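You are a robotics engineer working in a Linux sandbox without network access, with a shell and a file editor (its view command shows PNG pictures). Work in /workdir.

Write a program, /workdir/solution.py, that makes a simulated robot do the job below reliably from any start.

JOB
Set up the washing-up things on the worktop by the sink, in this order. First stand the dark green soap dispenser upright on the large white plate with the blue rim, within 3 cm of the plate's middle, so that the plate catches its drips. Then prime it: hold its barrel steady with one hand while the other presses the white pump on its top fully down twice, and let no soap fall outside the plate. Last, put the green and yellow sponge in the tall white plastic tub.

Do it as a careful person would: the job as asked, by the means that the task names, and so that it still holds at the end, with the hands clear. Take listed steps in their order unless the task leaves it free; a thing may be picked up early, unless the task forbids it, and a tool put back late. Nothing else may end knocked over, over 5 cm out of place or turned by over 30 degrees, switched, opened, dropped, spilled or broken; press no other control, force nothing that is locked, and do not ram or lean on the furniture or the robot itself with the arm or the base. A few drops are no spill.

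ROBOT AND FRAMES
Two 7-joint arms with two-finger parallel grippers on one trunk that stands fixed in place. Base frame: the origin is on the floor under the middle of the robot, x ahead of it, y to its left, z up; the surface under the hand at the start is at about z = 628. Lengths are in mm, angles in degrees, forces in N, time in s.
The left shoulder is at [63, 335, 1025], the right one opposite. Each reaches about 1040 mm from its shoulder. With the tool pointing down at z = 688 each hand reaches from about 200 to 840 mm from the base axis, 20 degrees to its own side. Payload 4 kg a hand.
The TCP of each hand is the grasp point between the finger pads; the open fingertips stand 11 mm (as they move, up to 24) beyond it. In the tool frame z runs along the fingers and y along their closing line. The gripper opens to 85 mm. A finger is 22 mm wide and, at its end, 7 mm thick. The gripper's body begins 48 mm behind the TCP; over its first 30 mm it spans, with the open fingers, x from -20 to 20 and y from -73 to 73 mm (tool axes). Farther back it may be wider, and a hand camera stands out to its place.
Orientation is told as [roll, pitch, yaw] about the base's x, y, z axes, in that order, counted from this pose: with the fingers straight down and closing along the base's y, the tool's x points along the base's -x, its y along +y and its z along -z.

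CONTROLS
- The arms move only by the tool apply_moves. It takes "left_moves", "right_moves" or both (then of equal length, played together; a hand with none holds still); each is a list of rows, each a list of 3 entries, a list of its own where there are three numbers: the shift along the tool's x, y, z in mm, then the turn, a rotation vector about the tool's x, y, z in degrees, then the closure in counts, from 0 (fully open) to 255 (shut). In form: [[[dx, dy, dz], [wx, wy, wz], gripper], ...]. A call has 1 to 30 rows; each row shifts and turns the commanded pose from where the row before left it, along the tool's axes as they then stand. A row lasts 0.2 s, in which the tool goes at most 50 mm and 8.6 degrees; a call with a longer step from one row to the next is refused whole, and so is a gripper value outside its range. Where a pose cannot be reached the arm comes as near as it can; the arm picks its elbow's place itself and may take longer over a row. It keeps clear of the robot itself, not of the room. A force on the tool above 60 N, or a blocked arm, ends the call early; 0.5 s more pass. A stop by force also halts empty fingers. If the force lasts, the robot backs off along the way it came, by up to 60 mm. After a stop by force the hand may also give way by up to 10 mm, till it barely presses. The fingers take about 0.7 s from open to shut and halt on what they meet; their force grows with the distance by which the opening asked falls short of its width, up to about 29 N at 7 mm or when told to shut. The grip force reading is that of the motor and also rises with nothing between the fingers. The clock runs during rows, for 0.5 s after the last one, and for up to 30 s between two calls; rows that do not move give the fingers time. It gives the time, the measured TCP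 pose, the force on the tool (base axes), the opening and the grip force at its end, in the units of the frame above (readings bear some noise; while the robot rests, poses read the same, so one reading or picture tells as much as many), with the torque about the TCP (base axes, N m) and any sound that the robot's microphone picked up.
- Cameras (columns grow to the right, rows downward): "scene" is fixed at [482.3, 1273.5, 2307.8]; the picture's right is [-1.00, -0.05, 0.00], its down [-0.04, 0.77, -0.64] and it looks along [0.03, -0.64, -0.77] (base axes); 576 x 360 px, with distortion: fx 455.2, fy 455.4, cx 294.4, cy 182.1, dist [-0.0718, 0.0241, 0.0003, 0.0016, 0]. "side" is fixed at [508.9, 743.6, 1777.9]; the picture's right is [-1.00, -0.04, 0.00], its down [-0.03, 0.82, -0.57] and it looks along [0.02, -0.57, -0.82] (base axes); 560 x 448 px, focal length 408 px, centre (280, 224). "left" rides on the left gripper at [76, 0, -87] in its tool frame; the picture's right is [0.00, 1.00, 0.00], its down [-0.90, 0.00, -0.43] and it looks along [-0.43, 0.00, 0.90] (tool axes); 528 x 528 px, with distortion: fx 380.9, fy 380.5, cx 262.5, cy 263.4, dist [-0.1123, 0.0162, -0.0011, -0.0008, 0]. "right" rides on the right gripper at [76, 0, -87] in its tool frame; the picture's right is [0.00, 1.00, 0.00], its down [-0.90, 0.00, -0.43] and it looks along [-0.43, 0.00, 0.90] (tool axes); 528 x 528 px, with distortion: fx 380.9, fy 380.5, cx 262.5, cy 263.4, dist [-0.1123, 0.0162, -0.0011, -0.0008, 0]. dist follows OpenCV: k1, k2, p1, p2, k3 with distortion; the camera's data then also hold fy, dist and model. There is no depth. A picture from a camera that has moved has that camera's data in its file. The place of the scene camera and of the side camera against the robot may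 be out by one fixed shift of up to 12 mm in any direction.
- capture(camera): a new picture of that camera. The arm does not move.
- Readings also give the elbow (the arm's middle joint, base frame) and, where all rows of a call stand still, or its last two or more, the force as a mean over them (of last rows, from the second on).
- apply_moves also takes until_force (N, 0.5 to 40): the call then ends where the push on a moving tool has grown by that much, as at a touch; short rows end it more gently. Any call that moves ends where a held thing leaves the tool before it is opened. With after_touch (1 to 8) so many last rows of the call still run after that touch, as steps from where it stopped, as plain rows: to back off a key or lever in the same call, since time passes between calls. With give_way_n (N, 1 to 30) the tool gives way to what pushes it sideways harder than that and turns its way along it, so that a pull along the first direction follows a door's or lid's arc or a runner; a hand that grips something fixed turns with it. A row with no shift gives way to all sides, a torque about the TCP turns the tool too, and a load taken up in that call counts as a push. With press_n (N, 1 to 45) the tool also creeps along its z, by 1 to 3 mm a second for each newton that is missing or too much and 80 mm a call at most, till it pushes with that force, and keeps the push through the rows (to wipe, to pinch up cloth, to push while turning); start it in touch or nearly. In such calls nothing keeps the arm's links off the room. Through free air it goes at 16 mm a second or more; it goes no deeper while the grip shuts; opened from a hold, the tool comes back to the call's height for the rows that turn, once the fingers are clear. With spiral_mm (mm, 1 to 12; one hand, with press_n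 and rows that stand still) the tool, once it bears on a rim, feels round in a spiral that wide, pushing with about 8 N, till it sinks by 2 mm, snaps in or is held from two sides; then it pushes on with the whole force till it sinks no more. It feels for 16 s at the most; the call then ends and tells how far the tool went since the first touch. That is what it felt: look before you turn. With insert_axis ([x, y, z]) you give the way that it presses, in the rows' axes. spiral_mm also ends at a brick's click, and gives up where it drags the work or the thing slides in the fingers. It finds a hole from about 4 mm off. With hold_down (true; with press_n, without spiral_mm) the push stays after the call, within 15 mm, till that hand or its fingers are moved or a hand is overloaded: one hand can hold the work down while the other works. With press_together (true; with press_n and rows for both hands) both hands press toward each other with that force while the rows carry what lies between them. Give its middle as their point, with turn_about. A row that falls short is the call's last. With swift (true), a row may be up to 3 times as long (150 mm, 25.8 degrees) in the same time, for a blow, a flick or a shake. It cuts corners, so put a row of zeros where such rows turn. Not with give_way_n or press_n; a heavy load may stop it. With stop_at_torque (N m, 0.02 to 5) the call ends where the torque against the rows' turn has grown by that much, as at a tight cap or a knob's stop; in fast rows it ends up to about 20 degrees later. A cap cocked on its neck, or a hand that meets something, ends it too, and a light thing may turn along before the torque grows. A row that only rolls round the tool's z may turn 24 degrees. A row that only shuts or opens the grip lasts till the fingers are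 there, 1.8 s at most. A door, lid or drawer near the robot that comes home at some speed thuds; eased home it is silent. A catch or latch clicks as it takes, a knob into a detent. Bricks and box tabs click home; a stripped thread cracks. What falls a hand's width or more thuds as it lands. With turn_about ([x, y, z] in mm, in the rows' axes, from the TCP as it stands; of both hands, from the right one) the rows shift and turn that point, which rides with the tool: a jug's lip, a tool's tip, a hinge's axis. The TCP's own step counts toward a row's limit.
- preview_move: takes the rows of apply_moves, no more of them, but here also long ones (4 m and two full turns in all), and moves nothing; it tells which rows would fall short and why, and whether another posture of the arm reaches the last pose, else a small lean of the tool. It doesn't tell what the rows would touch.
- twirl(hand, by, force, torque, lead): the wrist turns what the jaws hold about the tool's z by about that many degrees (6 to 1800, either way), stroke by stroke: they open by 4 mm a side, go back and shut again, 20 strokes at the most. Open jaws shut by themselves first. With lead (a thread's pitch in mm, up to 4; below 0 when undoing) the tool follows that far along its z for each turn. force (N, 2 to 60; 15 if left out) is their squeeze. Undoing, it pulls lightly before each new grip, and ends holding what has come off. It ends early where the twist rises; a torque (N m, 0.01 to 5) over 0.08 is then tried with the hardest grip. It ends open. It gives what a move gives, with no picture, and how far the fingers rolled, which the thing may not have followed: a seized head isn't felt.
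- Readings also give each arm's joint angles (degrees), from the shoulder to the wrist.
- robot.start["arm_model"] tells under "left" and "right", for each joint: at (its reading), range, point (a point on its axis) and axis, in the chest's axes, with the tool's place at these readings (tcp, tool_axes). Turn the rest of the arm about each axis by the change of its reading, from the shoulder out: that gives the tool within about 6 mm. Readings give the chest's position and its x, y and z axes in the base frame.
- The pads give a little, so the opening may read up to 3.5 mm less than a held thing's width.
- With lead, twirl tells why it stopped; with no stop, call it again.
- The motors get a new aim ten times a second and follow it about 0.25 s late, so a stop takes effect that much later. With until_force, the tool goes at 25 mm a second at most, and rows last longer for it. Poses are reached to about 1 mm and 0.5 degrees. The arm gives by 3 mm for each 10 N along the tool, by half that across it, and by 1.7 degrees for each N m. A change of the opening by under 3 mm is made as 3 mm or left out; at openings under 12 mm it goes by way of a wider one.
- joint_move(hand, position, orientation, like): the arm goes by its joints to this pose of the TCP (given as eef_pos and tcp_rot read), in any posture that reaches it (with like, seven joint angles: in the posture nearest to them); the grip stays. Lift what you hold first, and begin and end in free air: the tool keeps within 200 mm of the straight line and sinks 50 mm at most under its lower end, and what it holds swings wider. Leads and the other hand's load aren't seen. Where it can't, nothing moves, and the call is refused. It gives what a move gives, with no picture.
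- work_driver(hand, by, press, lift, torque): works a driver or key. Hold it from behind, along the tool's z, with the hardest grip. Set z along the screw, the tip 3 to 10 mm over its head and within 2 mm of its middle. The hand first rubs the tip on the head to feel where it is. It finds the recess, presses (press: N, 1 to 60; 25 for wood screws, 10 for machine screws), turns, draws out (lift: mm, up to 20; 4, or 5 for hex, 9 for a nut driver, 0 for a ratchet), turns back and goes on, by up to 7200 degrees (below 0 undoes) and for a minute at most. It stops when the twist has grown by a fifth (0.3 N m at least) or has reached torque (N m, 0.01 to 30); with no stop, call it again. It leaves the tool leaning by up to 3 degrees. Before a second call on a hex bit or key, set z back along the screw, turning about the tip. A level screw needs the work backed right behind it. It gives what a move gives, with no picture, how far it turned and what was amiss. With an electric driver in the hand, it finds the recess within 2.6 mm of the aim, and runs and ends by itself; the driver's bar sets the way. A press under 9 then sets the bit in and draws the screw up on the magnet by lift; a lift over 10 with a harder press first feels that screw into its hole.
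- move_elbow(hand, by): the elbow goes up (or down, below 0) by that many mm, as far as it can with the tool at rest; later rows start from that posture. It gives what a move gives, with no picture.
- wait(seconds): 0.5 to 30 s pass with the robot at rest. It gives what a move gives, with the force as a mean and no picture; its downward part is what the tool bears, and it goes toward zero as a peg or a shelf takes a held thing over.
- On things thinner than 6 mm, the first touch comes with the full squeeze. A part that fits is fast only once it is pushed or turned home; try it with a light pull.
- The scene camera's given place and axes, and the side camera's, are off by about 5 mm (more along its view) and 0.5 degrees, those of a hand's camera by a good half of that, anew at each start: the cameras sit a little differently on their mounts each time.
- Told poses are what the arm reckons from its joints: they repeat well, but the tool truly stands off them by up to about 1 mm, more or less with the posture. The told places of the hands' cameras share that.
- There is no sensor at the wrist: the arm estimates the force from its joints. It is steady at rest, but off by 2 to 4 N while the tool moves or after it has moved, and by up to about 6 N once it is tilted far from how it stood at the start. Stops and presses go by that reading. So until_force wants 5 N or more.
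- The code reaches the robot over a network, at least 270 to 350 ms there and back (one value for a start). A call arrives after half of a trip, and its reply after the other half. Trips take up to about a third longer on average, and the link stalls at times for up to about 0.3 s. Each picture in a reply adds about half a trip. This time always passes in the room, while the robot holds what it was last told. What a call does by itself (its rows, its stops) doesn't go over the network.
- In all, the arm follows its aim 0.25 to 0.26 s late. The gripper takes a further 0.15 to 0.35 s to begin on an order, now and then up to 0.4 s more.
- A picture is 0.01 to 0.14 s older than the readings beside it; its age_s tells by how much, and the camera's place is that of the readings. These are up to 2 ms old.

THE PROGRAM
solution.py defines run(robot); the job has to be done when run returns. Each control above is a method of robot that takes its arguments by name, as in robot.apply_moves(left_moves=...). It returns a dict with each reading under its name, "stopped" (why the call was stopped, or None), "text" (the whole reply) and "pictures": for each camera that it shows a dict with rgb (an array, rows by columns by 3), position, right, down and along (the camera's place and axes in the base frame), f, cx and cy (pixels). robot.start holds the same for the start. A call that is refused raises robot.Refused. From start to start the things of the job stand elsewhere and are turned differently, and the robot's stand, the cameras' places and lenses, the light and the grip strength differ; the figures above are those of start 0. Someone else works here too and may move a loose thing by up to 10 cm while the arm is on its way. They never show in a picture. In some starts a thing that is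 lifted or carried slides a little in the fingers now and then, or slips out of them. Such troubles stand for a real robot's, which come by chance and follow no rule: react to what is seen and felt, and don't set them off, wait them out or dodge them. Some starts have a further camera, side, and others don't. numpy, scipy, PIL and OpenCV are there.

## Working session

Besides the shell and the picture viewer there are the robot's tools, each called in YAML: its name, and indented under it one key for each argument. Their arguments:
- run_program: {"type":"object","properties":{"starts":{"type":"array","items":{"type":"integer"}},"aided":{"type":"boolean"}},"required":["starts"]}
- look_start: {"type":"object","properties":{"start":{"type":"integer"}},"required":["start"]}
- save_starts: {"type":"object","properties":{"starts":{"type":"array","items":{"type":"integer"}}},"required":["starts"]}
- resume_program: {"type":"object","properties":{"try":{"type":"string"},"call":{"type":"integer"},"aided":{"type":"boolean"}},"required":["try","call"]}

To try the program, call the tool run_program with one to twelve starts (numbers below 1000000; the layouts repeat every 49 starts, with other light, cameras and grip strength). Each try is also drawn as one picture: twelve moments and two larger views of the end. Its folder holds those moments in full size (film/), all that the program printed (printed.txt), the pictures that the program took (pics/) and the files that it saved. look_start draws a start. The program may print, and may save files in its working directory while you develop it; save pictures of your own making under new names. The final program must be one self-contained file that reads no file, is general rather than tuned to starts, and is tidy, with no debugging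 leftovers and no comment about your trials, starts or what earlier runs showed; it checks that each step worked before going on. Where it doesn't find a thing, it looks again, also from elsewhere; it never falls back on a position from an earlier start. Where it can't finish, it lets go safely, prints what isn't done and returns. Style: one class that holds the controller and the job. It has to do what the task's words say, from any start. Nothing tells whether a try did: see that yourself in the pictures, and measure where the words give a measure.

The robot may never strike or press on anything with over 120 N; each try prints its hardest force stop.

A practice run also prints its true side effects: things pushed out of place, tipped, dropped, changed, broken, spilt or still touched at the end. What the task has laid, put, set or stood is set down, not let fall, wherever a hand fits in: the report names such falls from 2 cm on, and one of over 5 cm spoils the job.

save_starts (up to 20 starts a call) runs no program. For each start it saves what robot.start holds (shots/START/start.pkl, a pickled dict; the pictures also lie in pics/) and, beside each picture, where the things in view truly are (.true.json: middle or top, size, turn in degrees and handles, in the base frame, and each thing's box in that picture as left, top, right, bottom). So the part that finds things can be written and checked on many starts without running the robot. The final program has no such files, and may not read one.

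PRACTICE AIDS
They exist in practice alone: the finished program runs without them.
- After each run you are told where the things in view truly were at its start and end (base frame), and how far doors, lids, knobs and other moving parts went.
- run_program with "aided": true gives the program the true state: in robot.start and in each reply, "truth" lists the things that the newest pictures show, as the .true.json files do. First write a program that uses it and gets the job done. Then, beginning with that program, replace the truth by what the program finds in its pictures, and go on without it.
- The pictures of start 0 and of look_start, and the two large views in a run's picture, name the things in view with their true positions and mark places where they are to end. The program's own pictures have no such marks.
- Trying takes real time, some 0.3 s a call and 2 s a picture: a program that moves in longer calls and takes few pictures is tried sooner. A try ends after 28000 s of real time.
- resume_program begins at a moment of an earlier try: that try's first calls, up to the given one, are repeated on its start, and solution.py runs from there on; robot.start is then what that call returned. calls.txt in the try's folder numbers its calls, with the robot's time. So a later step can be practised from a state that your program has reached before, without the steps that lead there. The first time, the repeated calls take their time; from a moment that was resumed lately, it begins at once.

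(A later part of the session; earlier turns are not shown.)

run_program:
  starts: [5,46,31,37,21,1,9,32,23,67,89,124]
  aided: true

```text
start 5: the program ran to its end; ended at 44 s after 19 calls; force stops 0; side effects: none; picture: runs/007_start5/film.png
truly, at the start (base frame, mm): dish soap dispenser middle [838.0, -295.0, 875.0], turned 170.0 degrees; dinner plate middle [570.0, 435.0, 824.0], turned -90.0 degrees; soap pump middle [840.0, -286.0, 965.0], slid to -0.0 (shut 0.0, open 14.0); sponge middle [377.0, 441.0, 826.0]; white tub middle [793.0, 351.0, 875.0], turned 38.0 degrees; muddy lime middle [420.0, 235.0, 828.0], turned -90.0 degrees; sink tap spout middle [742.0, -412.0, 1154.0], turned to 0.0 degrees (shut 0.0, open 60.0); muddy lime middle [470.0, 295.0, 829.0], turned -90.0 degrees
truly, at the end (base frame, mm): dish soap dispenser middle [838.0, -295.0, 875.0], turned 170.0 degrees; dinner plate middle [570.0, 435.0, 824.0], turned -90.0 degrees; soap pump middle [840.0, -286.0, 965.0], slid to -0.0 (shut 0.0, open 14.0); sponge middle [377.0, 441.0, 826.0]; white tub middle [793.0, 351.0, 875.0], turned 38.0 degrees; muddy lime middle [470.0, 295.0, 829.0], turned -90.0 degrees; bag of lemons middle [794.0, -148.0, 1236.0], turned -90.0 degrees; muddy lime middle [420.0, 235.0, 828.0], turned -90.0 degrees; tall glass middle [700.0, 204.0, 868.0], turned -90.0 degrees; bag of chayote middle [795.0, 30.0, 1234.0], turned -90.0 degrees; rice bowl middle [815.0, -182.0, 842.0], turned -90.0 degrees; sink tap spout middle [742.0, -412.0, 1154.0], turned to 0.0 degrees (shut 0.0, open 60.0); noodle bowl middle [660.0, -93.0, 668.0], turned -90.0 degrees; rice bowl middle [490.0, -72.0, 656.0], turned -90.0 degrees;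 small plate middle [510.0, -230.0, 639.0], turned -90.0 degrees; sink tap lever middle [837.0, -414.0, 883.0], turned to -0.0 degrees (shut 0.0, open 40.0)
truly, parts that move: soap pump slides from 0 (shut) to 14 (open) mm: -0 at the start, -0 to -0 on the way, -0 at the end; sink tap spout turns from 0 (shut) to 60 (open) degrees: 0 at the start, 0 to 0 on the way, 0 at the end; sink tap lever turns from 0 (shut) to 40 (open) degrees: -0 at the start, -0 to -0 on the way, -0 at the end
left [ 429.  300. 1190.   -0.   28.] [  7.2 -12.    0.   97.1   3.7  67.   -7.7] 10.6 22.1
right [ 550. -370. 1040.   -0.   64.] [ -6.1   6.6   5.2 141.7  18.7 -33.4 -11.2] 20.8 18.9
left [ 430.  521. 1190.   -0.   28.] [-35.3  -2.7   5.1  89.5 -18.6  72.1  42.9] 24.7 7.1
left [ 430.   60. 1190.   -0.   28.] [ 48.8   5.3  -1.3  81.   21.7  76.1 -51.9] 32.2 11.8
left [ 520.  250. 1080.    0.   50.] [ 21.3  -4.2   1.6 125.8  57.3  18.3 -69.2] 36.6 6.6
right [ 560. -130. 1040.   10.   64.] [ 32.5  13.2  -1.6 132.7 -40.4 -35.   24.3] 43.8 11.8

start 46: the program ran to its end; ended at 45 s after 19 calls; force stops 0; side effects: none; picture: runs/007_start46/film.png
truly, at the start (base frame, mm): dish soap dispenser middle [772.0, -501.0, 875.0], turned 145.0 degrees; dinner plate middle [587.0, 191.0, 824.0], turned 126.0 degrees; soap pump middle [777.0, -494.0, 965.0], slid to -0.0 (shut 0.0, open 14.0); sponge middle [296.0, 83.0, 826.0]; white tub middle [714.0, -91.0, 875.0], turned 2.0 degrees; muddy lime middle [372.0, 10.0, 829.0], turned -90.0 degrees; muddy lime middle [322.0, -50.0, 828.0], turned -90.0 degrees; tall glass middle [602.0, -81.0, 868.0], turned -90.0 degrees; bag of lemons middle [744.0, -348.0, 1236.0], turned -90.0 degrees; sink tap spout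 middle [692.0, -612.0, 1154.0], turned to 0.0 degrees (shut 0.0, open 60.0); bag of chayote middle [745.0, -170.0, 1234.0], turned -90.0 degrees
truly, at the end (base frame, mm): dish soap dispenser middle [772.0, -501.0, 875.0], turned 145.0 degrees; dinner plate middle [587.0, 191.0, 824.0], turned 126.0 degrees; soap pump middle [777.0, -494.0, 965.0], slid to -0.0 (shut 0.0, open 14.0); sponge middle [296.0, 83.0, 826.0]; white tub middle [714.0, -91.0, 875.0], turned 2.0 degrees; tall glass middle [602.0, -81.0, 868.0], turned -90.0 degrees; bag of chayote middle [745.0, -170.0, 1234.0], turned -90.0 degrees; bag of lemons middle [744.0, -348.0, 1236.0], turned -90.0 degrees; muddy lime middle [372.0, 10.0, 829.0], turned -90.0 degrees; muddy lime middle [322.0, -50.0, 828.0], turned -90.0 degrees; dish brush middle [350.0, 460.0, 830.0], turned -85.0 degrees; opened fish sauce bottle cap middle [720.0, 560.0, 1004.0], turned -90.0 degrees; rice bowl middle [765.0, -382.0, 842.0], turned -90.0 degrees; opened fish sauce bottle middle [720.0, 560.0, 910.0], turned -90.0 degrees; noodle bowl middle [610.0, -293.0, 668.0], turned -90.0 degrees; rice bowl middle [440.0, -272.0, 656.0], turned -90.0 degrees
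truly, parts that move: soap pump slides from 0 (shut) to 14 (open) mm: -0 at the start, -0 to -0 on the way, -0 at the end; sink tap spout turns from 0 (shut) to 60 (open) degrees: 0 at the start, 0 to 0 on the way, 0 at the end; sink tap lever turns from 0 (shut) to 40 (open) degrees: -0 at the start, -0 to -0 on the way, -0 at the end
left [ 430.  300. 1189.   -0.   28.] [ 10.6 -12.    2.4  97.2   4.7  67.   -8.6] 10.1 23.4
right [ 550. -370. 1040.    0.   64.] [-10.5   6.6   0.7 141.1  19.1 -32.5 -11.5] 21.7 23.2
left [ 430.  520. 1191.   -0.   28.] [-30.7  -2.9   9.1  89.4 -17.9  72.2  42.4] 25.8 7.0
left [ 430.   60. 1190.    0.   28.] [ 43.2   5.5  -7.5  80.8  22.4  76.4 -52.7] 33.3 11.8
left [ 520.  250. 1081.    0.   50.] [ 25.8  -4.4   5.8 126.   57.8  18.4 -69.2] 37.7 6.6
right [ 560. -130. 1040.   10.   64.] [ 33.   13.   -0.6 132.9 -39.  -34.6  23. ] 44.4 10.4

start 31: the program ran to its end; ended at 47 s after 20 calls; force stops 0; side effects: none; picture: runs/007_start31/film.png
truly, at the start (base frame, mm): dish soap dispenser middle [819.0, -215.0, 875.0], turned -70.0 degrees; dinner plate middle [613.0, 265.0, 824.0], turned -86.0 degrees; soap pump middle [810.0, -218.0, 965.0], slid to -0.0 (shut 0.0, open 14.0); sponge middle [394.0, 167.0, 826.0]; white tub middle [810.0, -45.0, 875.0], turned -90.0 degrees; muddy lime middle [470.0, 27.0, 829.0], turned -90.0 degrees; muddy lime middle [420.0, -33.0, 828.0], turned -90.0 degrees; tall glass middle [700.0, -64.0, 868.0], turned -90.0 degrees; bag of chayote middle [795.0, -120.0, 1234.0], turned -90.0 degrees
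truly, at the end (base frame, mm): dish soap dispenser middle [819.0, -215.0, 875.0], turned -70.0 degrees; dinner plate middle [613.0, 265.0, 824.0], turned -86.0 degrees; soap pump middle [810.0, -218.0, 965.0], slid to -0.0 (shut 0.0, open 14.0); sponge middle [394.0, 167.0, 826.0]; white tub middle [810.0, -45.0, 875.0], turned -90.0 degrees; tall glass middle [700.0, -64.0, 868.0], turned -90.0 degrees; bag of chayote middle [795.0, -120.0, 1234.0], turned -90.0 degrees; muddy lime middle [420.0, -33.0, 828.0], turned -90.0 degrees; muddy lime middle [470.0, 27.0, 829.0], turned -90.0 degrees; bag of lemons middle [794.0, -298.0, 1236.0], turned -90.0 degrees; dish brush middle [400.0, 510.0, 830.0], turned -85.0 degrees; rice bowl middle [815.0, -332.0, 842.0], turned -90.0 degrees; noodle bowl middle [660.0, -243.0, 668.0], turned -90.0 degrees; opened fish sauce bottle cap middle [770.0, 610.0, 1004.0], turned -90.0 degrees
truly, parts that move: soap pump slides from 0 (shut) to 14 (open) mm: -0 at the start, -0 to -0 on the way, -0 at the end; sink tap spout turns from 0 (shut) to 60 (open) degrees: 0 at the start, 0 to 0 on the way, 0 at the end; sink tap lever turns from 0 (shut) to 40 (open) degrees: -0 at the start, -0 to -0 on the way, -0 at the end
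left [ 429.  300. 1190.    0.   28.] [  6.3 -12.   -0.8  97.1   3.4  67.   -7.8] 10.7 24.6
right [ 550. -370. 1039.    0.   64.] [-10.4   6.9   1.1 141.4  19.4 -33.3 -11.5] 23.5 24.9
left [ 430.  520. 1190.   -0.   28.] [-33.   -2.8   7.1  89.5 -18.2  72.1  42.5] 27.6 7.4
left [ 430.   60. 1190.    0.   28.] [ 48.1   5.4  -2.2  81.   22.1  76.2 -52.2] 35.2 12.1
left [ 520.  250. 1080.    0.   50.] [ 20.5  -4.1   0.7 125.6  56.6  18.3 -68.4] 39.7 6.8
right [ 560. -129. 1040.   10.   64.] [ 33.6  13.3  -0.5 132.6 -40.5 -34.9  24.2] 46.5 11.1

start 37: the program ran to its end; ended at 44 s after 19 calls; force stops 0; side effects: none; picture: runs/007_start37/film.png
truly, at the start (base frame, mm): dish soap dispenser middle [815.0, -160.0, 875.0], turned -90.0 degrees; dinner plate middle [598.0, 563.0, 824.0], turned 90.0 degrees; soap pump middle [806.0, -160.0, 965.0], slid to -0.0 (shut 0.0, open 14.0); sponge middle [586.0, 295.0, 826.0]; white tub middle [802.0, 12.0, 875.0], turned 105.0 degrees; muddy lime middle [420.0, 192.0, 828.0], turned -90.0 degrees; muddy lime middle [470.0, 252.0, 829.0], turned -90.0 degrees; sink tap spout middle [742.0, -512.0, 1154.0], turned to 0.0 degrees (shut 0.0, open 60.0)
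truly, at the end (base frame, mm): dish soap dispenser middle [815.0, -160.0, 875.0], turned -90.0 degrees; dinner plate middle [598.0, 563.0, 824.0], turned 90.0 degrees; soap pump middle [806.0, -160.0, 965.0], slid to -0.0 (shut 0.0, open 14.0); sponge middle [586.0, 295.0, 826.0]; white tub middle [802.0, 12.0, 875.0], turned 105.0 degrees; muddy lime middle [470.0, 252.0, 829.0], turned -90.0 degrees; bag of chayote middle [795.0, -70.0, 1234.0], turned -90.0 degrees; muddy lime middle [420.0, 192.0, 828.0], turned -90.0 degrees; bag of lemons middle [794.0, -248.0, 1236.0], turned -90.0 degrees; tall glass middle [700.0, 161.0, 868.0], turned -90.0 degrees; rice bowl middle [815.0, -282.0, 842.0], turned -90.0 degrees; dish brush middle [400.0, 560.0, 830.0], turned -85.0 degrees; noodle bowl middle [660.0, -193.0, 668.0], turned -90.0 degrees; sink tap spout middle [742.0, -512.0, 1154.0], turned to 0.0 degrees (shut 0.0, open 60.0)
truly, parts that move: soap pump slides from 0 (shut) to 14 (open) mm: -0 at the start, -0 to -0 on the way, -0 at the end; sink tap spout turns from 0 (shut) to 60 (open) degrees: 0 at the start, 0 to 0 on the way, 0 at the end; sink tap lever turns from 0 (shut) to 40 (open) degrees: -0 at the start, -0 to -0 on the way, -0 at the end
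left [ 430.  300. 1190.    0.   28.] [  8.3 -11.9   0.6  97.1   4.2  67.   -8.6] 10.7 34.8
right [ 550. -370. 1039.   -0.   64.] [ -6.5   6.7   4.9 141.4  19.4 -33.  -12.1] 21.2 26.0
left [ 430.  520. 1190.    0.   28.] [-32.2  -2.8   8.   89.5 -18.4  72.2  42.5] 25.2 6.5
left [ 430.   60. 1190.    0.   28.] [ 46.4   5.5  -4.   80.8  22.1  76.4 -52.4] 32.6 18.8
left [ 520.  250. 1080.    0.   50.] [ 20.1  -4.1   0.6 125.6  55.7  17.9 -67.1] 37.0 8.4
right [ 560. -130. 1039.   10.   64.] [ 32.7  13.   -1.1 132.6 -40.2 -34.3  24.3] 43.9 14.3

start 21: the program ran to its end; ended at 49 s after 20 calls; force stops 0; side effects: none; picture: runs/007_start21/film.png
truly, at the start (base frame, mm): dish soap dispenser middle [832.0, -96.0, 875.0], turned 151.0 degrees; dinner plate middle [755.0, 411.0, 824.0], turned 160.0 degrees; soap pump middle [837.0, -88.0, 965.0], slid to -0.0 (shut 0.0, open 14.0); sponge middle [486.0, 372.0, 826.0]; white tub middle [805.0, 181.0, 875.0], turned -90.0 degrees; muddy lime middle [420.0, 201.0, 828.0], turned -90.0 degrees; muddy lime middle [470.0, 261.0, 829.0], turned -90.0 degrees; bag of chayote middle [795.0, -70.0, 1234.0], turned -90.0 degrees
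truly, at the end (base frame, mm): dish soap dispenser middle [832.0, -96.0, 875.0], turned 151.0 degrees; dinner plate middle [755.0, 411.0, 824.0], turned 160.0 degrees; soap pump middle [837.0, -88.0, 965.0], slid to -0.0 (shut 0.0, open 14.0); sponge middle [486.0, 372.0, 826.0]; white tub middle [805.0, 181.0, 875.0], turned -90.0 degrees; muddy lime middle [470.0, 261.0, 829.0], turned -90.0 degrees; bag of chayote middle [795.0, -70.0, 1234.0], turned -90.0 degrees; muddy lime middle [420.0, 201.0, 828.0], turned -90.0 degrees; bag of lemons middle [794.0, -248.0, 1236.0], turned -90.0 degrees; tall glass middle [700.0, 170.0, 868.0], turned -90.0 degrees; rice bowl middle [815.0, -282.0, 842.0], turned -90.0 degrees; dish brush middle [400.0, 560.0, 830.0], turned -85.0 degrees; noodle bowl middle [660.0, -193.0, 668.0], turned -90.0 degrees; sink tap spout middle [742.0, -512.0, 1154.0], turned to 0.0 degrees (shut 0.0, open 60.0)
truly, parts that move: soap pump slides from 0 (shut) to 14 (open) mm: -0 at the start, -0 to -0 on the way, -0 at the end; sink tap spout turns from 0 (shut) to 60 (open) degrees: 0 at the start, 0 to 0 on the way, 0 at the end; sink tap lever turns from 0 (shut) to 40 (open) degrees: -0 at the start, -0 to -0 on the way, -0 at the end
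left [ 430.  300. 1190.   -0.   28.] [  9.2 -11.8   1.3  96.9   4.4  67.3  -8.4] 11.2 32.1
right [ 550. -371. 1040.   -0.   64.] [-10.2   6.7   1.  141.2  18.7 -32.7 -11.3] 24.2 32.1
left [ 430.  520. 1190.   -0.   28.] [-33.3  -2.8   6.8  89.5 -18.2  72.2  42.7] 28.5 7.5
left [ 430.   60. 1190.   -0.   28.] [ 47.4   5.2  -2.9  81.2  22.   75.8 -52.2] 36.2 17.4
left [ 520.  250. 1080.    0.   50.] [ 20.6  -4.1   0.6 125.9  58.3  18.5 -70. ] 40.9 8.4
right [ 559. -130. 1040.   10.   64.] [ 32.   13.1  -2.2 132.7 -40.6 -35.1  24.6] 47.9 13.4

start 1: the program ran to its end; ended at 46 s after 19 calls; force stops 0; side effects: none; picture: runs/007_start1/film.png
truly, at the start (base frame, mm): dish soap dispenser middle [764.0, -160.0, 875.0], turned -154.0 degrees; dinner plate middle [582.0, 417.0, 824.0], turned 93.0 degrees; soap pump middle [760.0, -152.0, 965.0], slid to -0.0 (shut 0.0, open 14.0); sponge middle [290.0, 268.0, 826.0]; white tub middle [614.0, 17.0, 875.0], turned 174.0 degrees; muddy lime middle [370.0, 159.0, 828.0], turned -90.0 degrees; muddy lime middle [420.0, 219.0, 829.0], turned -90.0 degrees; bag of chayote middle [745.0, -120.0, 1234.0], turned -90.0 degrees; bag of lemons middle [744.0, -298.0, 1236.0], turned -90.0 degrees
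truly, at the end (base frame, mm): dish soap dispenser middle [764.0, -160.0, 875.0], turned -154.0 degrees; dinner plate middle [582.0, 417.0, 824.0], turned 93.0 degrees; soap pump middle [760.0, -152.0, 965.0], slid to -0.0 (shut 0.0, open 14.0); sponge middle [290.0, 268.0, 826.0]; white tub middle [614.0, 17.0, 875.0], turned 174.0 degrees; bag of chayote middle [745.0, -120.0, 1234.0], turned -90.0 degrees; muddy lime middle [420.0, 219.0, 829.0], turned -90.0 degrees; bag of lemons middle [744.0, -298.0, 1236.0], turned -90.0 degrees; tall glass middle [650.0, 128.0, 868.0], turned -90.0 degrees; muddy lime middle [370.0, 159.0, 828.0], turned -90.0 degrees; rice bowl middle [765.0, -332.0, 842.0], turned -90.0 degrees; dish brush middle [350.0, 510.0, 830.0], turned -85.0 degrees; noodle bowl middle [610.0, -243.0, 668.0], turned -90.0 degrees; opened fish sauce bottle cap middle [720.0, 610.0, 1004.0], turned -90.0 degrees; rice bowl middle [440.0, -222.0, 656.0], turned -90.0 degrees
truly, parts that move: soap pump slides from 0 (shut) to 14 (open) mm: -0 at the start, -0 to -0 on the way, -0 at the end; sink tap spout turns from 0 (shut) to 60 (open) degrees: 0 at the start, 0 to 0 on the way, 0 at the end; sink tap lever turns from 0 (shut) to 40 (open) degrees: -0 at the start, -0 to -0 on the way, -0 at the end
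left [ 430.  300. 1190.   -0.   28.] [  6.2 -11.8  -0.9  96.8   3.5  67.3  -7.6] 11.0 24.9
right [ 550. -370. 1040.    0.   64.] [-10.4   6.9   0.9 141.5  18.7 -33.6 -10.7] 22.9 23.2
left [ 430.  520. 1190.   -0.   28.] [-30.2  -2.8   9.5  89.5 -17.8  72.1  42.3] 27.1 7.7
left [ 430.   60. 1190.   -0.   28.] [ 44.5   5.4  -6.3  81.   22.6  76.2 -52.7] 34.4 11.2
left [ 520.  250. 1080.    0.   50.] [ 19.1  -4.2  -0.6 126.   58.   17.8 -69.5] 38.8 6.3
right [ 560. -130. 1039.   10.   64.] [ 3.350e+01  1.310e+01  1.000e-01  1.328e+02 -3.870e+01 -3.450e+01
  2.290e+01] 45.7 10.4

start 9: the program ran to its end; ended at 47 s after 20 calls; force stops 0; side effects: none; picture: runs/007_start9/film.png
truly, at the start (base frame, mm): dish soap dispenser middle [810.0, -211.0, 875.0], turned 69.0 degrees; dinner plate middle [685.0, 349.0, 824.0], turned -125.0 degrees; soap pump middle [819.0, -214.0, 965.0], slid to -0.0 (shut 0.0, open 14.0); sponge middle [339.0, 244.0, 826.0]; white tub middle [742.0, -62.0, 875.0], turned -16.0 degrees; muddy lime middle [470.0, 184.0, 829.0], turned -90.0 degrees; muddy lime middle [420.0, 124.0, 828.0], turned -90.0 degrees; bag of chayote middle [795.0, -170.0, 1234.0], turned -90.0 degrees; dish brush middle [400.0, 460.0, 830.0], turned -85.0 degrees; tall glass middle [700.0, 93.0, 868.0], turned -90.0 degrees; bag of lemons middle [794.0, -348.0, 1236.0], turned -90.0 degrees
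truly, at the end (base frame, mm): dish soap dispenser middle [810.0, -211.0, 875.0], turned 69.0 degrees; dinner plate middle [685.0, 349.0, 824.0], turned -125.0 degrees; soap pump middle [819.0, -214.0, 965.0], slid to -0.0 (shut 0.0, open 14.0); sponge middle [339.0, 244.0, 826.0]; white tub middle [742.0, -62.0, 875.0], turned -16.0 degrees; muddy lime middle [470.0, 184.0, 829.0], turned -90.0 degrees; bag of chayote middle [795.0, -170.0, 1234.0], turned -90.0 degrees; muddy lime middle [420.0, 124.0, 828.0], turned -90.0 degrees; tall glass middle [700.0, 93.0, 868.0], turned -90.0 degrees; dish brush middle [400.0, 460.0, 830.0], turned -85.0 degrees; bag of lemons middle [794.0, -348.0, 1236.0], turned -90.0 degrees; opened fish sauce bottle cap middle [770.0, 560.0, 1004.0], turned -90.0 degrees; rice bowl middle [815.0, -382.0, 842.0], turned -90.0 degrees; rice bowl middle [490.0, -272.0, 656.0], turned -90.0 degrees; noodle bowl middle [660.0, -293.0, 668.0], turned -90.0 degrees; opened fish sauce bottle middle [770.0, 560.0, 910.0], turned -90.0 degrees
truly, parts that move: soap pump slides from 0 (shut) to 14 (open) mm: -0 at the start, -0 to -0 on the way, -0 at the end; sink tap spout turns from 0 (shut) to 60 (open) degrees: 0 at the start, 0 to 0 on the way, 0 at the end; sink tap lever turns from 0 (shut) to 40 (open) degrees: -0 at the start, -0 to -0 on the way, -0 at the end
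left [ 430.  300. 1190.   -0.   28.] [  8.2 -12.    0.7  97.1   3.9  67.   -7.8] 10.9 25.1
right [ 550. -370. 1040.   -0.   64.] [-10.9   6.8   0.  141.4  18.  -33.2 -10.3] 23.9 34.8
left [ 430.  520. 1190.    0.   28.] [-31.7  -2.9   8.   89.6 -17.9  72.   42. ] 27.9 10.6
left [ 430.   60. 1190.   -0.   28.] [ 47.4   5.4  -3.1  81.   22.3  76.2 -52.4] 35.4 18.9
left [ 520.  250. 1080.   -0.   50.] [ 21.5  -4.2   2.1 125.9  57.1  17.8 -68.3] 39.9 14.1
right [ 559. -129. 1040.   10.   64.] [ 32.6  13.1  -1.3 132.9 -39.5 -34.9  23.5] 46.7 17.7

start 32: the program ran to its end; ended at 48 s after 20 calls; force stops 0; side effects: none; picture: runs/007_start32/film.png
truly, at the start (base frame, mm): dish soap dispenser middle [753.0, -175.0, 875.0], turned -12.0 degrees; dinner plate middle [541.0, 132.0, 824.0], turned -180.0 degrees; soap pump middle [751.0, -184.0, 965.0], slid to -0.0 (shut 0.0, open 14.0); sponge middle [339.0, 291.0, 826.0]; white tub middle [755.0, 88.0, 875.0], turned -79.0 degrees; bag of lemons middle [744.0, -298.0, 1236.0], turned -90.0 degrees; bag of chayote middle [745.0, -120.0, 1234.0], turned -90.0 degrees; muddy lime middle [335.0, 0.0, 828.0], turned -90.0 degrees; muddy lime middle [385.0, 60.0, 829.0], turned -90.0 degrees; tall glass middle [615.0, -31.0, 868.0], turned -90.0 degrees
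truly, at the end (base frame, mm): dish soap dispenser middle [753.0, -175.0, 875.0], turned -12.0 degrees; dinner plate middle [541.0, 132.0, 824.0], turned -180.0 degrees; soap pump middle [751.0, -184.0, 965.0], slid to -0.0 (shut 0.0, open 14.0); sponge middle [339.0, 291.0, 826.0]; white tub middle [755.0, 88.0, 875.0], turned -79.0 degrees; tall glass middle [615.0, -31.0, 868.0], turned -90.0 degrees; bag of chayote middle [745.0, -120.0, 1234.0], turned -90.0 degrees; bag of lemons middle [744.0, -298.0, 1236.0], turned -90.0 degrees; muddy lime middle [385.0, 60.0, 829.0], turned -90.0 degrees; muddy lime middle [335.0, 0.0, 828.0], turned -90.0 degrees; rice bowl middle [765.0, -332.0, 842.0], turned -90.0 degrees; dish brush middle [350.0, 510.0, 830.0], turned -85.0 degrees; noodle bowl middle [610.0, -243.0, 668.0], turned -90.0 degrees; opened fish sauce bottle cap middle [720.0, 610.0, 1004.0], turned -90.0 degrees
truly, parts that move: soap pump slides from 0 (shut) to 14 (open) mm: -0 at the start, -0 to -0 on the way, -0 at the end; sink tap spout turns from 0 (shut) to 60 (open) degrees: 0 at the start, 0 to 0 on the way, 0 at the end; sink tap lever turns from 0 (shut) to 40 (open) degrees: -0 at the start, -0 to -0 on the way, -0 at the end
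left [ 430.  300. 1190.   -0.   28.] [  8.3 -11.8   0.7  96.9   4.1  67.2  -8. ] 11.0 24.9
right [ 550. -371. 1039.   -0.   64.] [-11.5   6.8  -0.5 141.3  18.3 -32.9 -10.7] 24.1 32.2
left [ 430.  520. 1191.   -0.   28.] [-31.6  -2.9   8.3  89.4 -17.9  72.2  42.4] 28.3 8.6
left [ 429.   60. 1190.   -0.   28.] [ 45.2   5.4  -5.5  81.1  22.4  76.1 -52.5] 35.8 19.8
left [ 520.  250. 1081.    0.   50.] [ 19.1  -4.2  -0.6 125.9  57.9  18.1 -69.7] 40.4 12.6
right [ 560. -130. 1040.   10.   64.] [ 32.   13.1  -1.7 132.8 -39.3 -34.6  23.5] 47.4 15.4

start 23: the program ran to its end; ended at 47 s after 19 calls; force stops 0; side effects: none; picture: runs/007_start23/film.png
truly, at the start (base frame, mm): dish soap dispenser middle [753.0, -91.0, 875.0], turned -105.0 degrees; dinner plate middle [530.0, 487.0, 824.0], turned 9.0 degrees; soap pump middle [744.0, -89.0, 965.0], slid to -0.0 (shut 0.0, open 14.0); sponge middle [288.0, 176.0, 826.0]; white tub middle [751.0, 361.0, 875.0], turned -127.0 degrees; sink tap spout middle [692.0, -512.0, 1154.0], turned to 0.0 degrees (shut 0.0, open 60.0); muddy lime middle [420.0, 271.0, 829.0], turned -90.0 degrees; muddy lime middle [370.0, 211.0, 828.0], turned -90.0 degrees; sink tap lever middle [787.0, -514.0, 883.0], turned to -0.0 degrees (shut 0.0, open 40.0); bag of lemons middle [744.0, -248.0, 1236.0], turned -90.0 degrees; dish brush middle [350.0, 560.0, 830.0], turned -85.0 degrees
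truly, at the end (base frame, mm): dish soap dispenser middle [753.0, -91.0, 875.0], turned -105.0 degrees; dinner plate middle [530.0, 487.0, 824.0], turned 9.0 degrees; soap pump middle [744.0, -89.0, 965.0], slid to -0.0 (shut 0.0, open 14.0); sponge middle [288.0, 176.0, 826.0]; white tub middle [751.0, 361.0, 875.0], turned -127.0 degrees; bag of chayote middle [745.0, -70.0, 1234.0], turned -90.0 degrees; bag of lemons middle [744.0, -248.0, 1236.0], turned -90.0 degrees; tall glass middle [650.0, 180.0, 868.0], turned -90.0 degrees; muddy lime middle [420.0, 271.0, 829.0], turned -90.0 degrees; muddy lime middle [370.0, 211.0, 828.0], turned -90.0 degrees; rice bowl middle [765.0, -282.0, 842.0], turned -90.0 degrees; noodle bowl middle [610.0, -193.0, 668.0], turned -90.0 degrees; rice bowl middle [440.0, -172.0, 656.0], turned -90.0 degrees; dish brush middle [350.0, 560.0, 830.0], turned -85.0 degrees; sink tap spout middle [692.0, -512.0, 1154.0], turned to 0.0 degrees (shut 0.0, open 60.0)
truly, parts that move: soap pump slides from 0 (shut) to 14 (open) mm: -0 at the start, -0 to -0 on the way, -0 at the end; sink tap spout turns from 0 (shut) to 60 (open) degrees: 0 at the start, 0 to 0 on the way, 0 at the end; sink tap lever turns from 0 (shut) to 40 (open) degrees: -0 at the start, -0 to -0 on the way, -0 at the end
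left [ 430.  300. 1190.   -0.   28.] [  6.  -11.7  -0.8  96.8   3.2  67.2  -7.1] 12.1 38.9
right [ 550. -370. 1040.    0.   64.] [ -9.8   6.7   1.4 141.4  19.  -33.1 -11.3] 22.9 25.3
left [ 430.  520. 1190.   -0.   28.] [-29.7  -3.   10.1  89.7 -17.8  71.9  42.3] 27.2 9.2
left [ 430.   60. 1190.   -0.   28.] [ 48.3   5.1  -2.   81.5  22.1  75.7 -52.4] 34.8 16.3
left [ 520.  250. 1080.    0.   50.] [ 19.1  -4.2  -0.2 126.1  57.6  17.4 -69.2] 39.4 8.8
right [ 560. -130. 1040.   10.   64.] [ 33.2  13.   -0.3 132.8 -39.2 -34.4  23.1] 46.3 12.1

start 67: the program ran to its end; ended at 49 s after 20 calls; force stops 0; side effects: none; picture: runs/007_start67/film.png
truly, at the start (base frame, mm): dish soap dispenser middle [788.0, -271.0, 875.0], turned -7.0 degrees; dinner plate middle [520.0, 211.0, 824.0], turned -90.0 degrees; soap pump middle [787.0, -280.0, 965.0], slid to -0.0 (shut 0.0, open 14.0); sponge middle [297.0, 0.0, 826.0]; white tub middle [757.0, 132.0, 875.0], turned -31.0 degrees; muddy lime middle [420.0, 71.0, 829.0], turned -90.0 degrees; muddy lime middle [370.0, 11.0, 828.0], turned -90.0 degrees; bag of chayote middle [745.0, -220.0, 1234.0], turned -90.0 degrees; tall glass middle [650.0, -20.0, 868.0], turned -90.0 degrees; bag of lemons middle [744.0, -398.0, 1236.0], turned -90.0 degrees; dish brush middle [350.0, 410.0, 830.0], turned -85.0 degrees
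truly, at the end (base frame, mm): dish soap dispenser middle [788.0, -271.0, 875.0], turned -7.0 degrees; dinner plate middle [520.0, 211.0, 824.0], turned -90.0 degrees; soap pump middle [787.0, -280.0, 965.0], slid to -0.0 (shut 0.0, open 14.0); sponge middle [297.0, 0.0, 826.0]; white tub middle [757.0, 132.0, 875.0], turned -31.0 degrees; tall glass middle [650.0, -20.0, 868.0], turned -90.0 degrees; bag of chayote middle [745.0, -220.0, 1234.0], turned -90.0 degrees; muddy lime middle [370.0, 11.0, 828.0], turned -90.0 degrees; muddy lime middle [420.0, 71.0, 829.0], turned -90.0 degrees; dish brush middle [350.0, 410.0, 830.0], turned -85.0 degrees; opened fish sauce bottle cap middle [720.0, 510.0, 1004.0], turned -90.0 degrees; bag of lemons middle [744.0, -398.0, 1236.0], turned -90.0 degrees; opened fish sauce bottle middle [720.0, 510.0, 910.0], turned -90.0 degrees; rice bowl middle [765.0, -432.0, 842.0], turned -90.0 degrees; noodle bowl middle [610.0, -343.0, 668.0], turned -90.0 degrees
truly, parts that move: soap pump slides from 0 (shut) to 14 (open) mm: -0 at the start, -0 to -0 on the way, -0 at the end; sink tap spout turns from 0 (shut) to 60 (open) degrees: 0 at the start, 0 to 0 on the way, 0 at the end; sink tap lever turns from 0 (shut) to 40 (open) degrees: -0 at the start, -0 to -0 on the way, -0 at the end
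left [ 430.  300. 1190.    0.   28.] [  6.3 -11.9  -0.6  97.1   3.3  66.9  -7.6] 10.8 25.3
right [ 550. -370. 1040.   -0.   64.] [-12.7   6.9  -1.9 141.5  17.5 -33.4  -9.9] 25.0 32.8
left [ 430.  521. 1190.   -0.   28.] [-33.   -2.6   7.1  89.1 -18.1  72.6  42.5] 29.2 9.3
left [ 430.   60. 1190.   -0.   28.] [ 43.8   5.3  -6.9  81.   22.3  76.1 -52.4] 37.0 27.4
left [ 520.  250. 1080.    0.   50.] [ 26.4  -4.3   6.1 126.   58.7  18.9 -70.3] 41.5 10.3
right [ 560. -129. 1040.   10.   64.] [ 33.7  13.2  -0.3 132.6 -40.5 -34.7  24.2] 48.7 16.4

start 89: the program ran to its end; ended at 45 s after 19 calls; force stops 0; side effects: none; picture: runs/007_start89/film.png
truly, at the start (base frame, mm): dish soap dispenser middle [748.0, -101.0, 875.0], turned -75.0 degrees; dinner plate middle [608.0, 424.0, 824.0], turned 149.0 degrees; soap pump middle [739.0, -104.0, 965.0], slid to -0.0 (shut 0.0, open 14.0); sponge middle [310.0, 315.0, 826.0]; white tub middle [598.0, 79.0, 875.0], turned -111.0 degrees; muddy lime middle [370.0, 238.0, 828.0], turned -90.0 degrees; muddy lime middle [420.0, 298.0, 829.0], turned -90.0 degrees; sink tap spout middle [692.0, -512.0, 1154.0], turned to 0.0 degrees (shut 0.0, open 60.0); tall glass middle [650.0, 207.0, 868.0], turned -90.0 degrees; bag of chayote middle [745.0, -70.0, 1234.0], turned -90.0 degrees
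truly, at the end (base frame, mm): dish soap dispenser middle [748.0, -101.0, 875.0], turned -75.0 degrees; dinner plate middle [608.0, 424.0, 824.0], turned 149.0 degrees; soap pump middle [739.0, -104.0, 965.0], slid to -0.0 (shut 0.0, open 14.0); sponge middle [310.0, 315.0, 826.0]; white tub middle [598.0, 79.0, 875.0], turned -111.0 degrees; bag of chayote middle [745.0, -70.0, 1234.0], turned -90.0 degrees; bag of lemons middle [744.0, -248.0, 1236.0], turned -90.0 degrees; tall glass middle [650.0, 207.0, 868.0], turned -90.0 degrees; muddy lime middle [420.0, 298.0, 829.0], turned -90.0 degrees; muddy lime middle [370.0, 238.0, 828.0], turned -90.0 degrees; rice bowl middle [765.0, -282.0, 842.0], turned -90.0 degrees; noodle bowl middle [610.0, -193.0, 668.0], turned -90.0 degrees; rice bowl middle [440.0, -172.0, 656.0], turned -90.0 degrees; dish brush middle [350.0, 560.0, 830.0], turned -85.0 degrees; sink tap spout middle [692.0, -512.0, 1154.0], turned to 0.0 degrees (shut 0.0, open 60.0)
truly, parts that move: soap pump slides from 0 (shut) to 14 (open) mm: -0 at the start, -0 to -0 on the way, -0 at the end; sink tap spout turns from 0 (shut) to 60 (open) degrees: 0 at the start, 0 to 0 on the way, 0 at the end; sink tap lever turns from 0 (shut) to 40 (open) degrees: -0 at the start, -0 to -0 on the way, -0 at the end
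left [ 430.  300. 1190.   -0.   28.] [  7.5 -11.9   0.4  96.9   3.5  67.1  -7.5] 11.3 35.2
right [ 550. -369. 1040.   -0.   64.] [ -9.8   6.6   1.3 141.4  18.6 -33.  -11.2] 21.6 25.1
left [ 430.  520. 1190.   -0.   28.] [-32.2  -2.8   7.8  89.5 -18.1  72.2  42.5] 25.7 9.0
left [ 430.   59. 1190.    0.   28.] [ 43.8   5.4  -7.2  81.2  22.8  75.8 -53.1] 33.3 17.8
left [ 520.  250. 1081.    0.   50.] [ 26.2  -4.4   6.3 125.9  57.2  18.5 -68.7] 37.7 8.8
right [ 560. -130. 1040.   10.   64.] [ 33.2  13.1  -0.4 132.9 -39.2 -34.8  23.2] 44.5 11.8

start 124: the program ran to its end; ended at 46 s after 19 calls; force stops 0; side effects: none; picture: runs/007_start124/film.png
truly, at the start (base frame, mm): dish soap dispenser middle [771.0, -149.0, 875.0], turned -114.0 degrees; dinner plate middle [528.0, 401.0, 824.0], turned -80.0 degrees; soap pump middle [762.0, -145.0, 965.0], slid to -0.0 (shut 0.0, open 14.0); sponge middle [291.0, 323.0, 826.0]; white tub middle [675.0, 150.0, 875.0], turned 178.0 degrees; sink tap spout middle [692.0, -512.0, 1154.0], turned to 0.0 degrees (shut 0.0, open 60.0); muddy lime middle [382.0, 110.0, 829.0], turned -90.0 degrees; muddy lime middle [332.0, 50.0, 828.0], turned -90.0 degrees
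truly, at the end (base frame, mm): dish soap dispenser middle [771.0, -149.0, 875.0], turned -114.0 degrees; dinner plate middle [528.0, 401.0, 824.0], turned -80.0 degrees; soap pump middle [762.0, -145.0, 965.0], slid to -0.0 (shut 0.0, open 14.0); sponge middle [291.0, 323.0, 826.0]; white tub middle [675.0, 150.0, 875.0], turned 178.0 degrees; bag of chayote middle [745.0, -70.0, 1234.0], turned -90.0 degrees; tall glass middle [612.0, 19.0, 868.0], turned -90.0 degrees; bag of lemons middle [744.0, -248.0, 1236.0], turned -90.0 degrees; muddy lime middle [382.0, 110.0, 829.0], turned -90.0 degrees; rice bowl middle [765.0, -282.0, 842.0], turned -90.0 degrees; muddy lime middle [332.0, 50.0, 828.0], turned -90.0 degrees; noodle bowl middle [610.0, -193.0, 668.0], turned -90.0 degrees; rice bowl middle [440.0, -172.0, 656.0], turned -90.0 degrees; dish brush middle [350.0, 560.0, 830.0], turned -85.0 degrees; sink tap spout middle [692.0, -512.0, 1154.0], turned to 0.0 degrees (shut 0.0, open 60.0)
truly, parts that move: soap pump slides from 0 (shut) to 14 (open) mm: -0 at the start, -0 to -0 on the way, -0 at the end; sink tap spout turns from 0 (shut) to 60 (open) degrees: 0 at the start, 0 to 0 on the way, 0 at the end; sink tap lever turns from 0 (shut) to 40 (open) degrees: -0 at the start, -0 to -0 on the way, -0 at the end
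left [ 429.  300. 1190.    0.   28.] [  9.1 -11.9   1.2  97.    4.4  67.2  -8.7] 11.0 27.2
right [ 550. -370. 1040.   -0.   64.] [-10.7   6.7   0.  141.4  17.2 -33.   -9.8] 21.6 26.7
left [ 430.  520. 1190.   -0.   28.] [-32.6  -2.9   7.2  89.5 -17.8  72.   42.2] 25.8 7.4
left [ 430.   60. 1190.   -0.   28.] [ 49.2   5.3  -1.   81.1  21.9  76.1 -52.2] 33.4 20.9
left [ 520.  251. 1081.    0.   50.] [ 21.4  -4.2   1.9 125.9  57.3  17.8 -68.7] 38.0 14.1
right [ 560. -130. 1039.   10.   64.] [ 33.2  13.   -0.6 132.6 -40.  -34.3  23.9] 44.9 16.6
```

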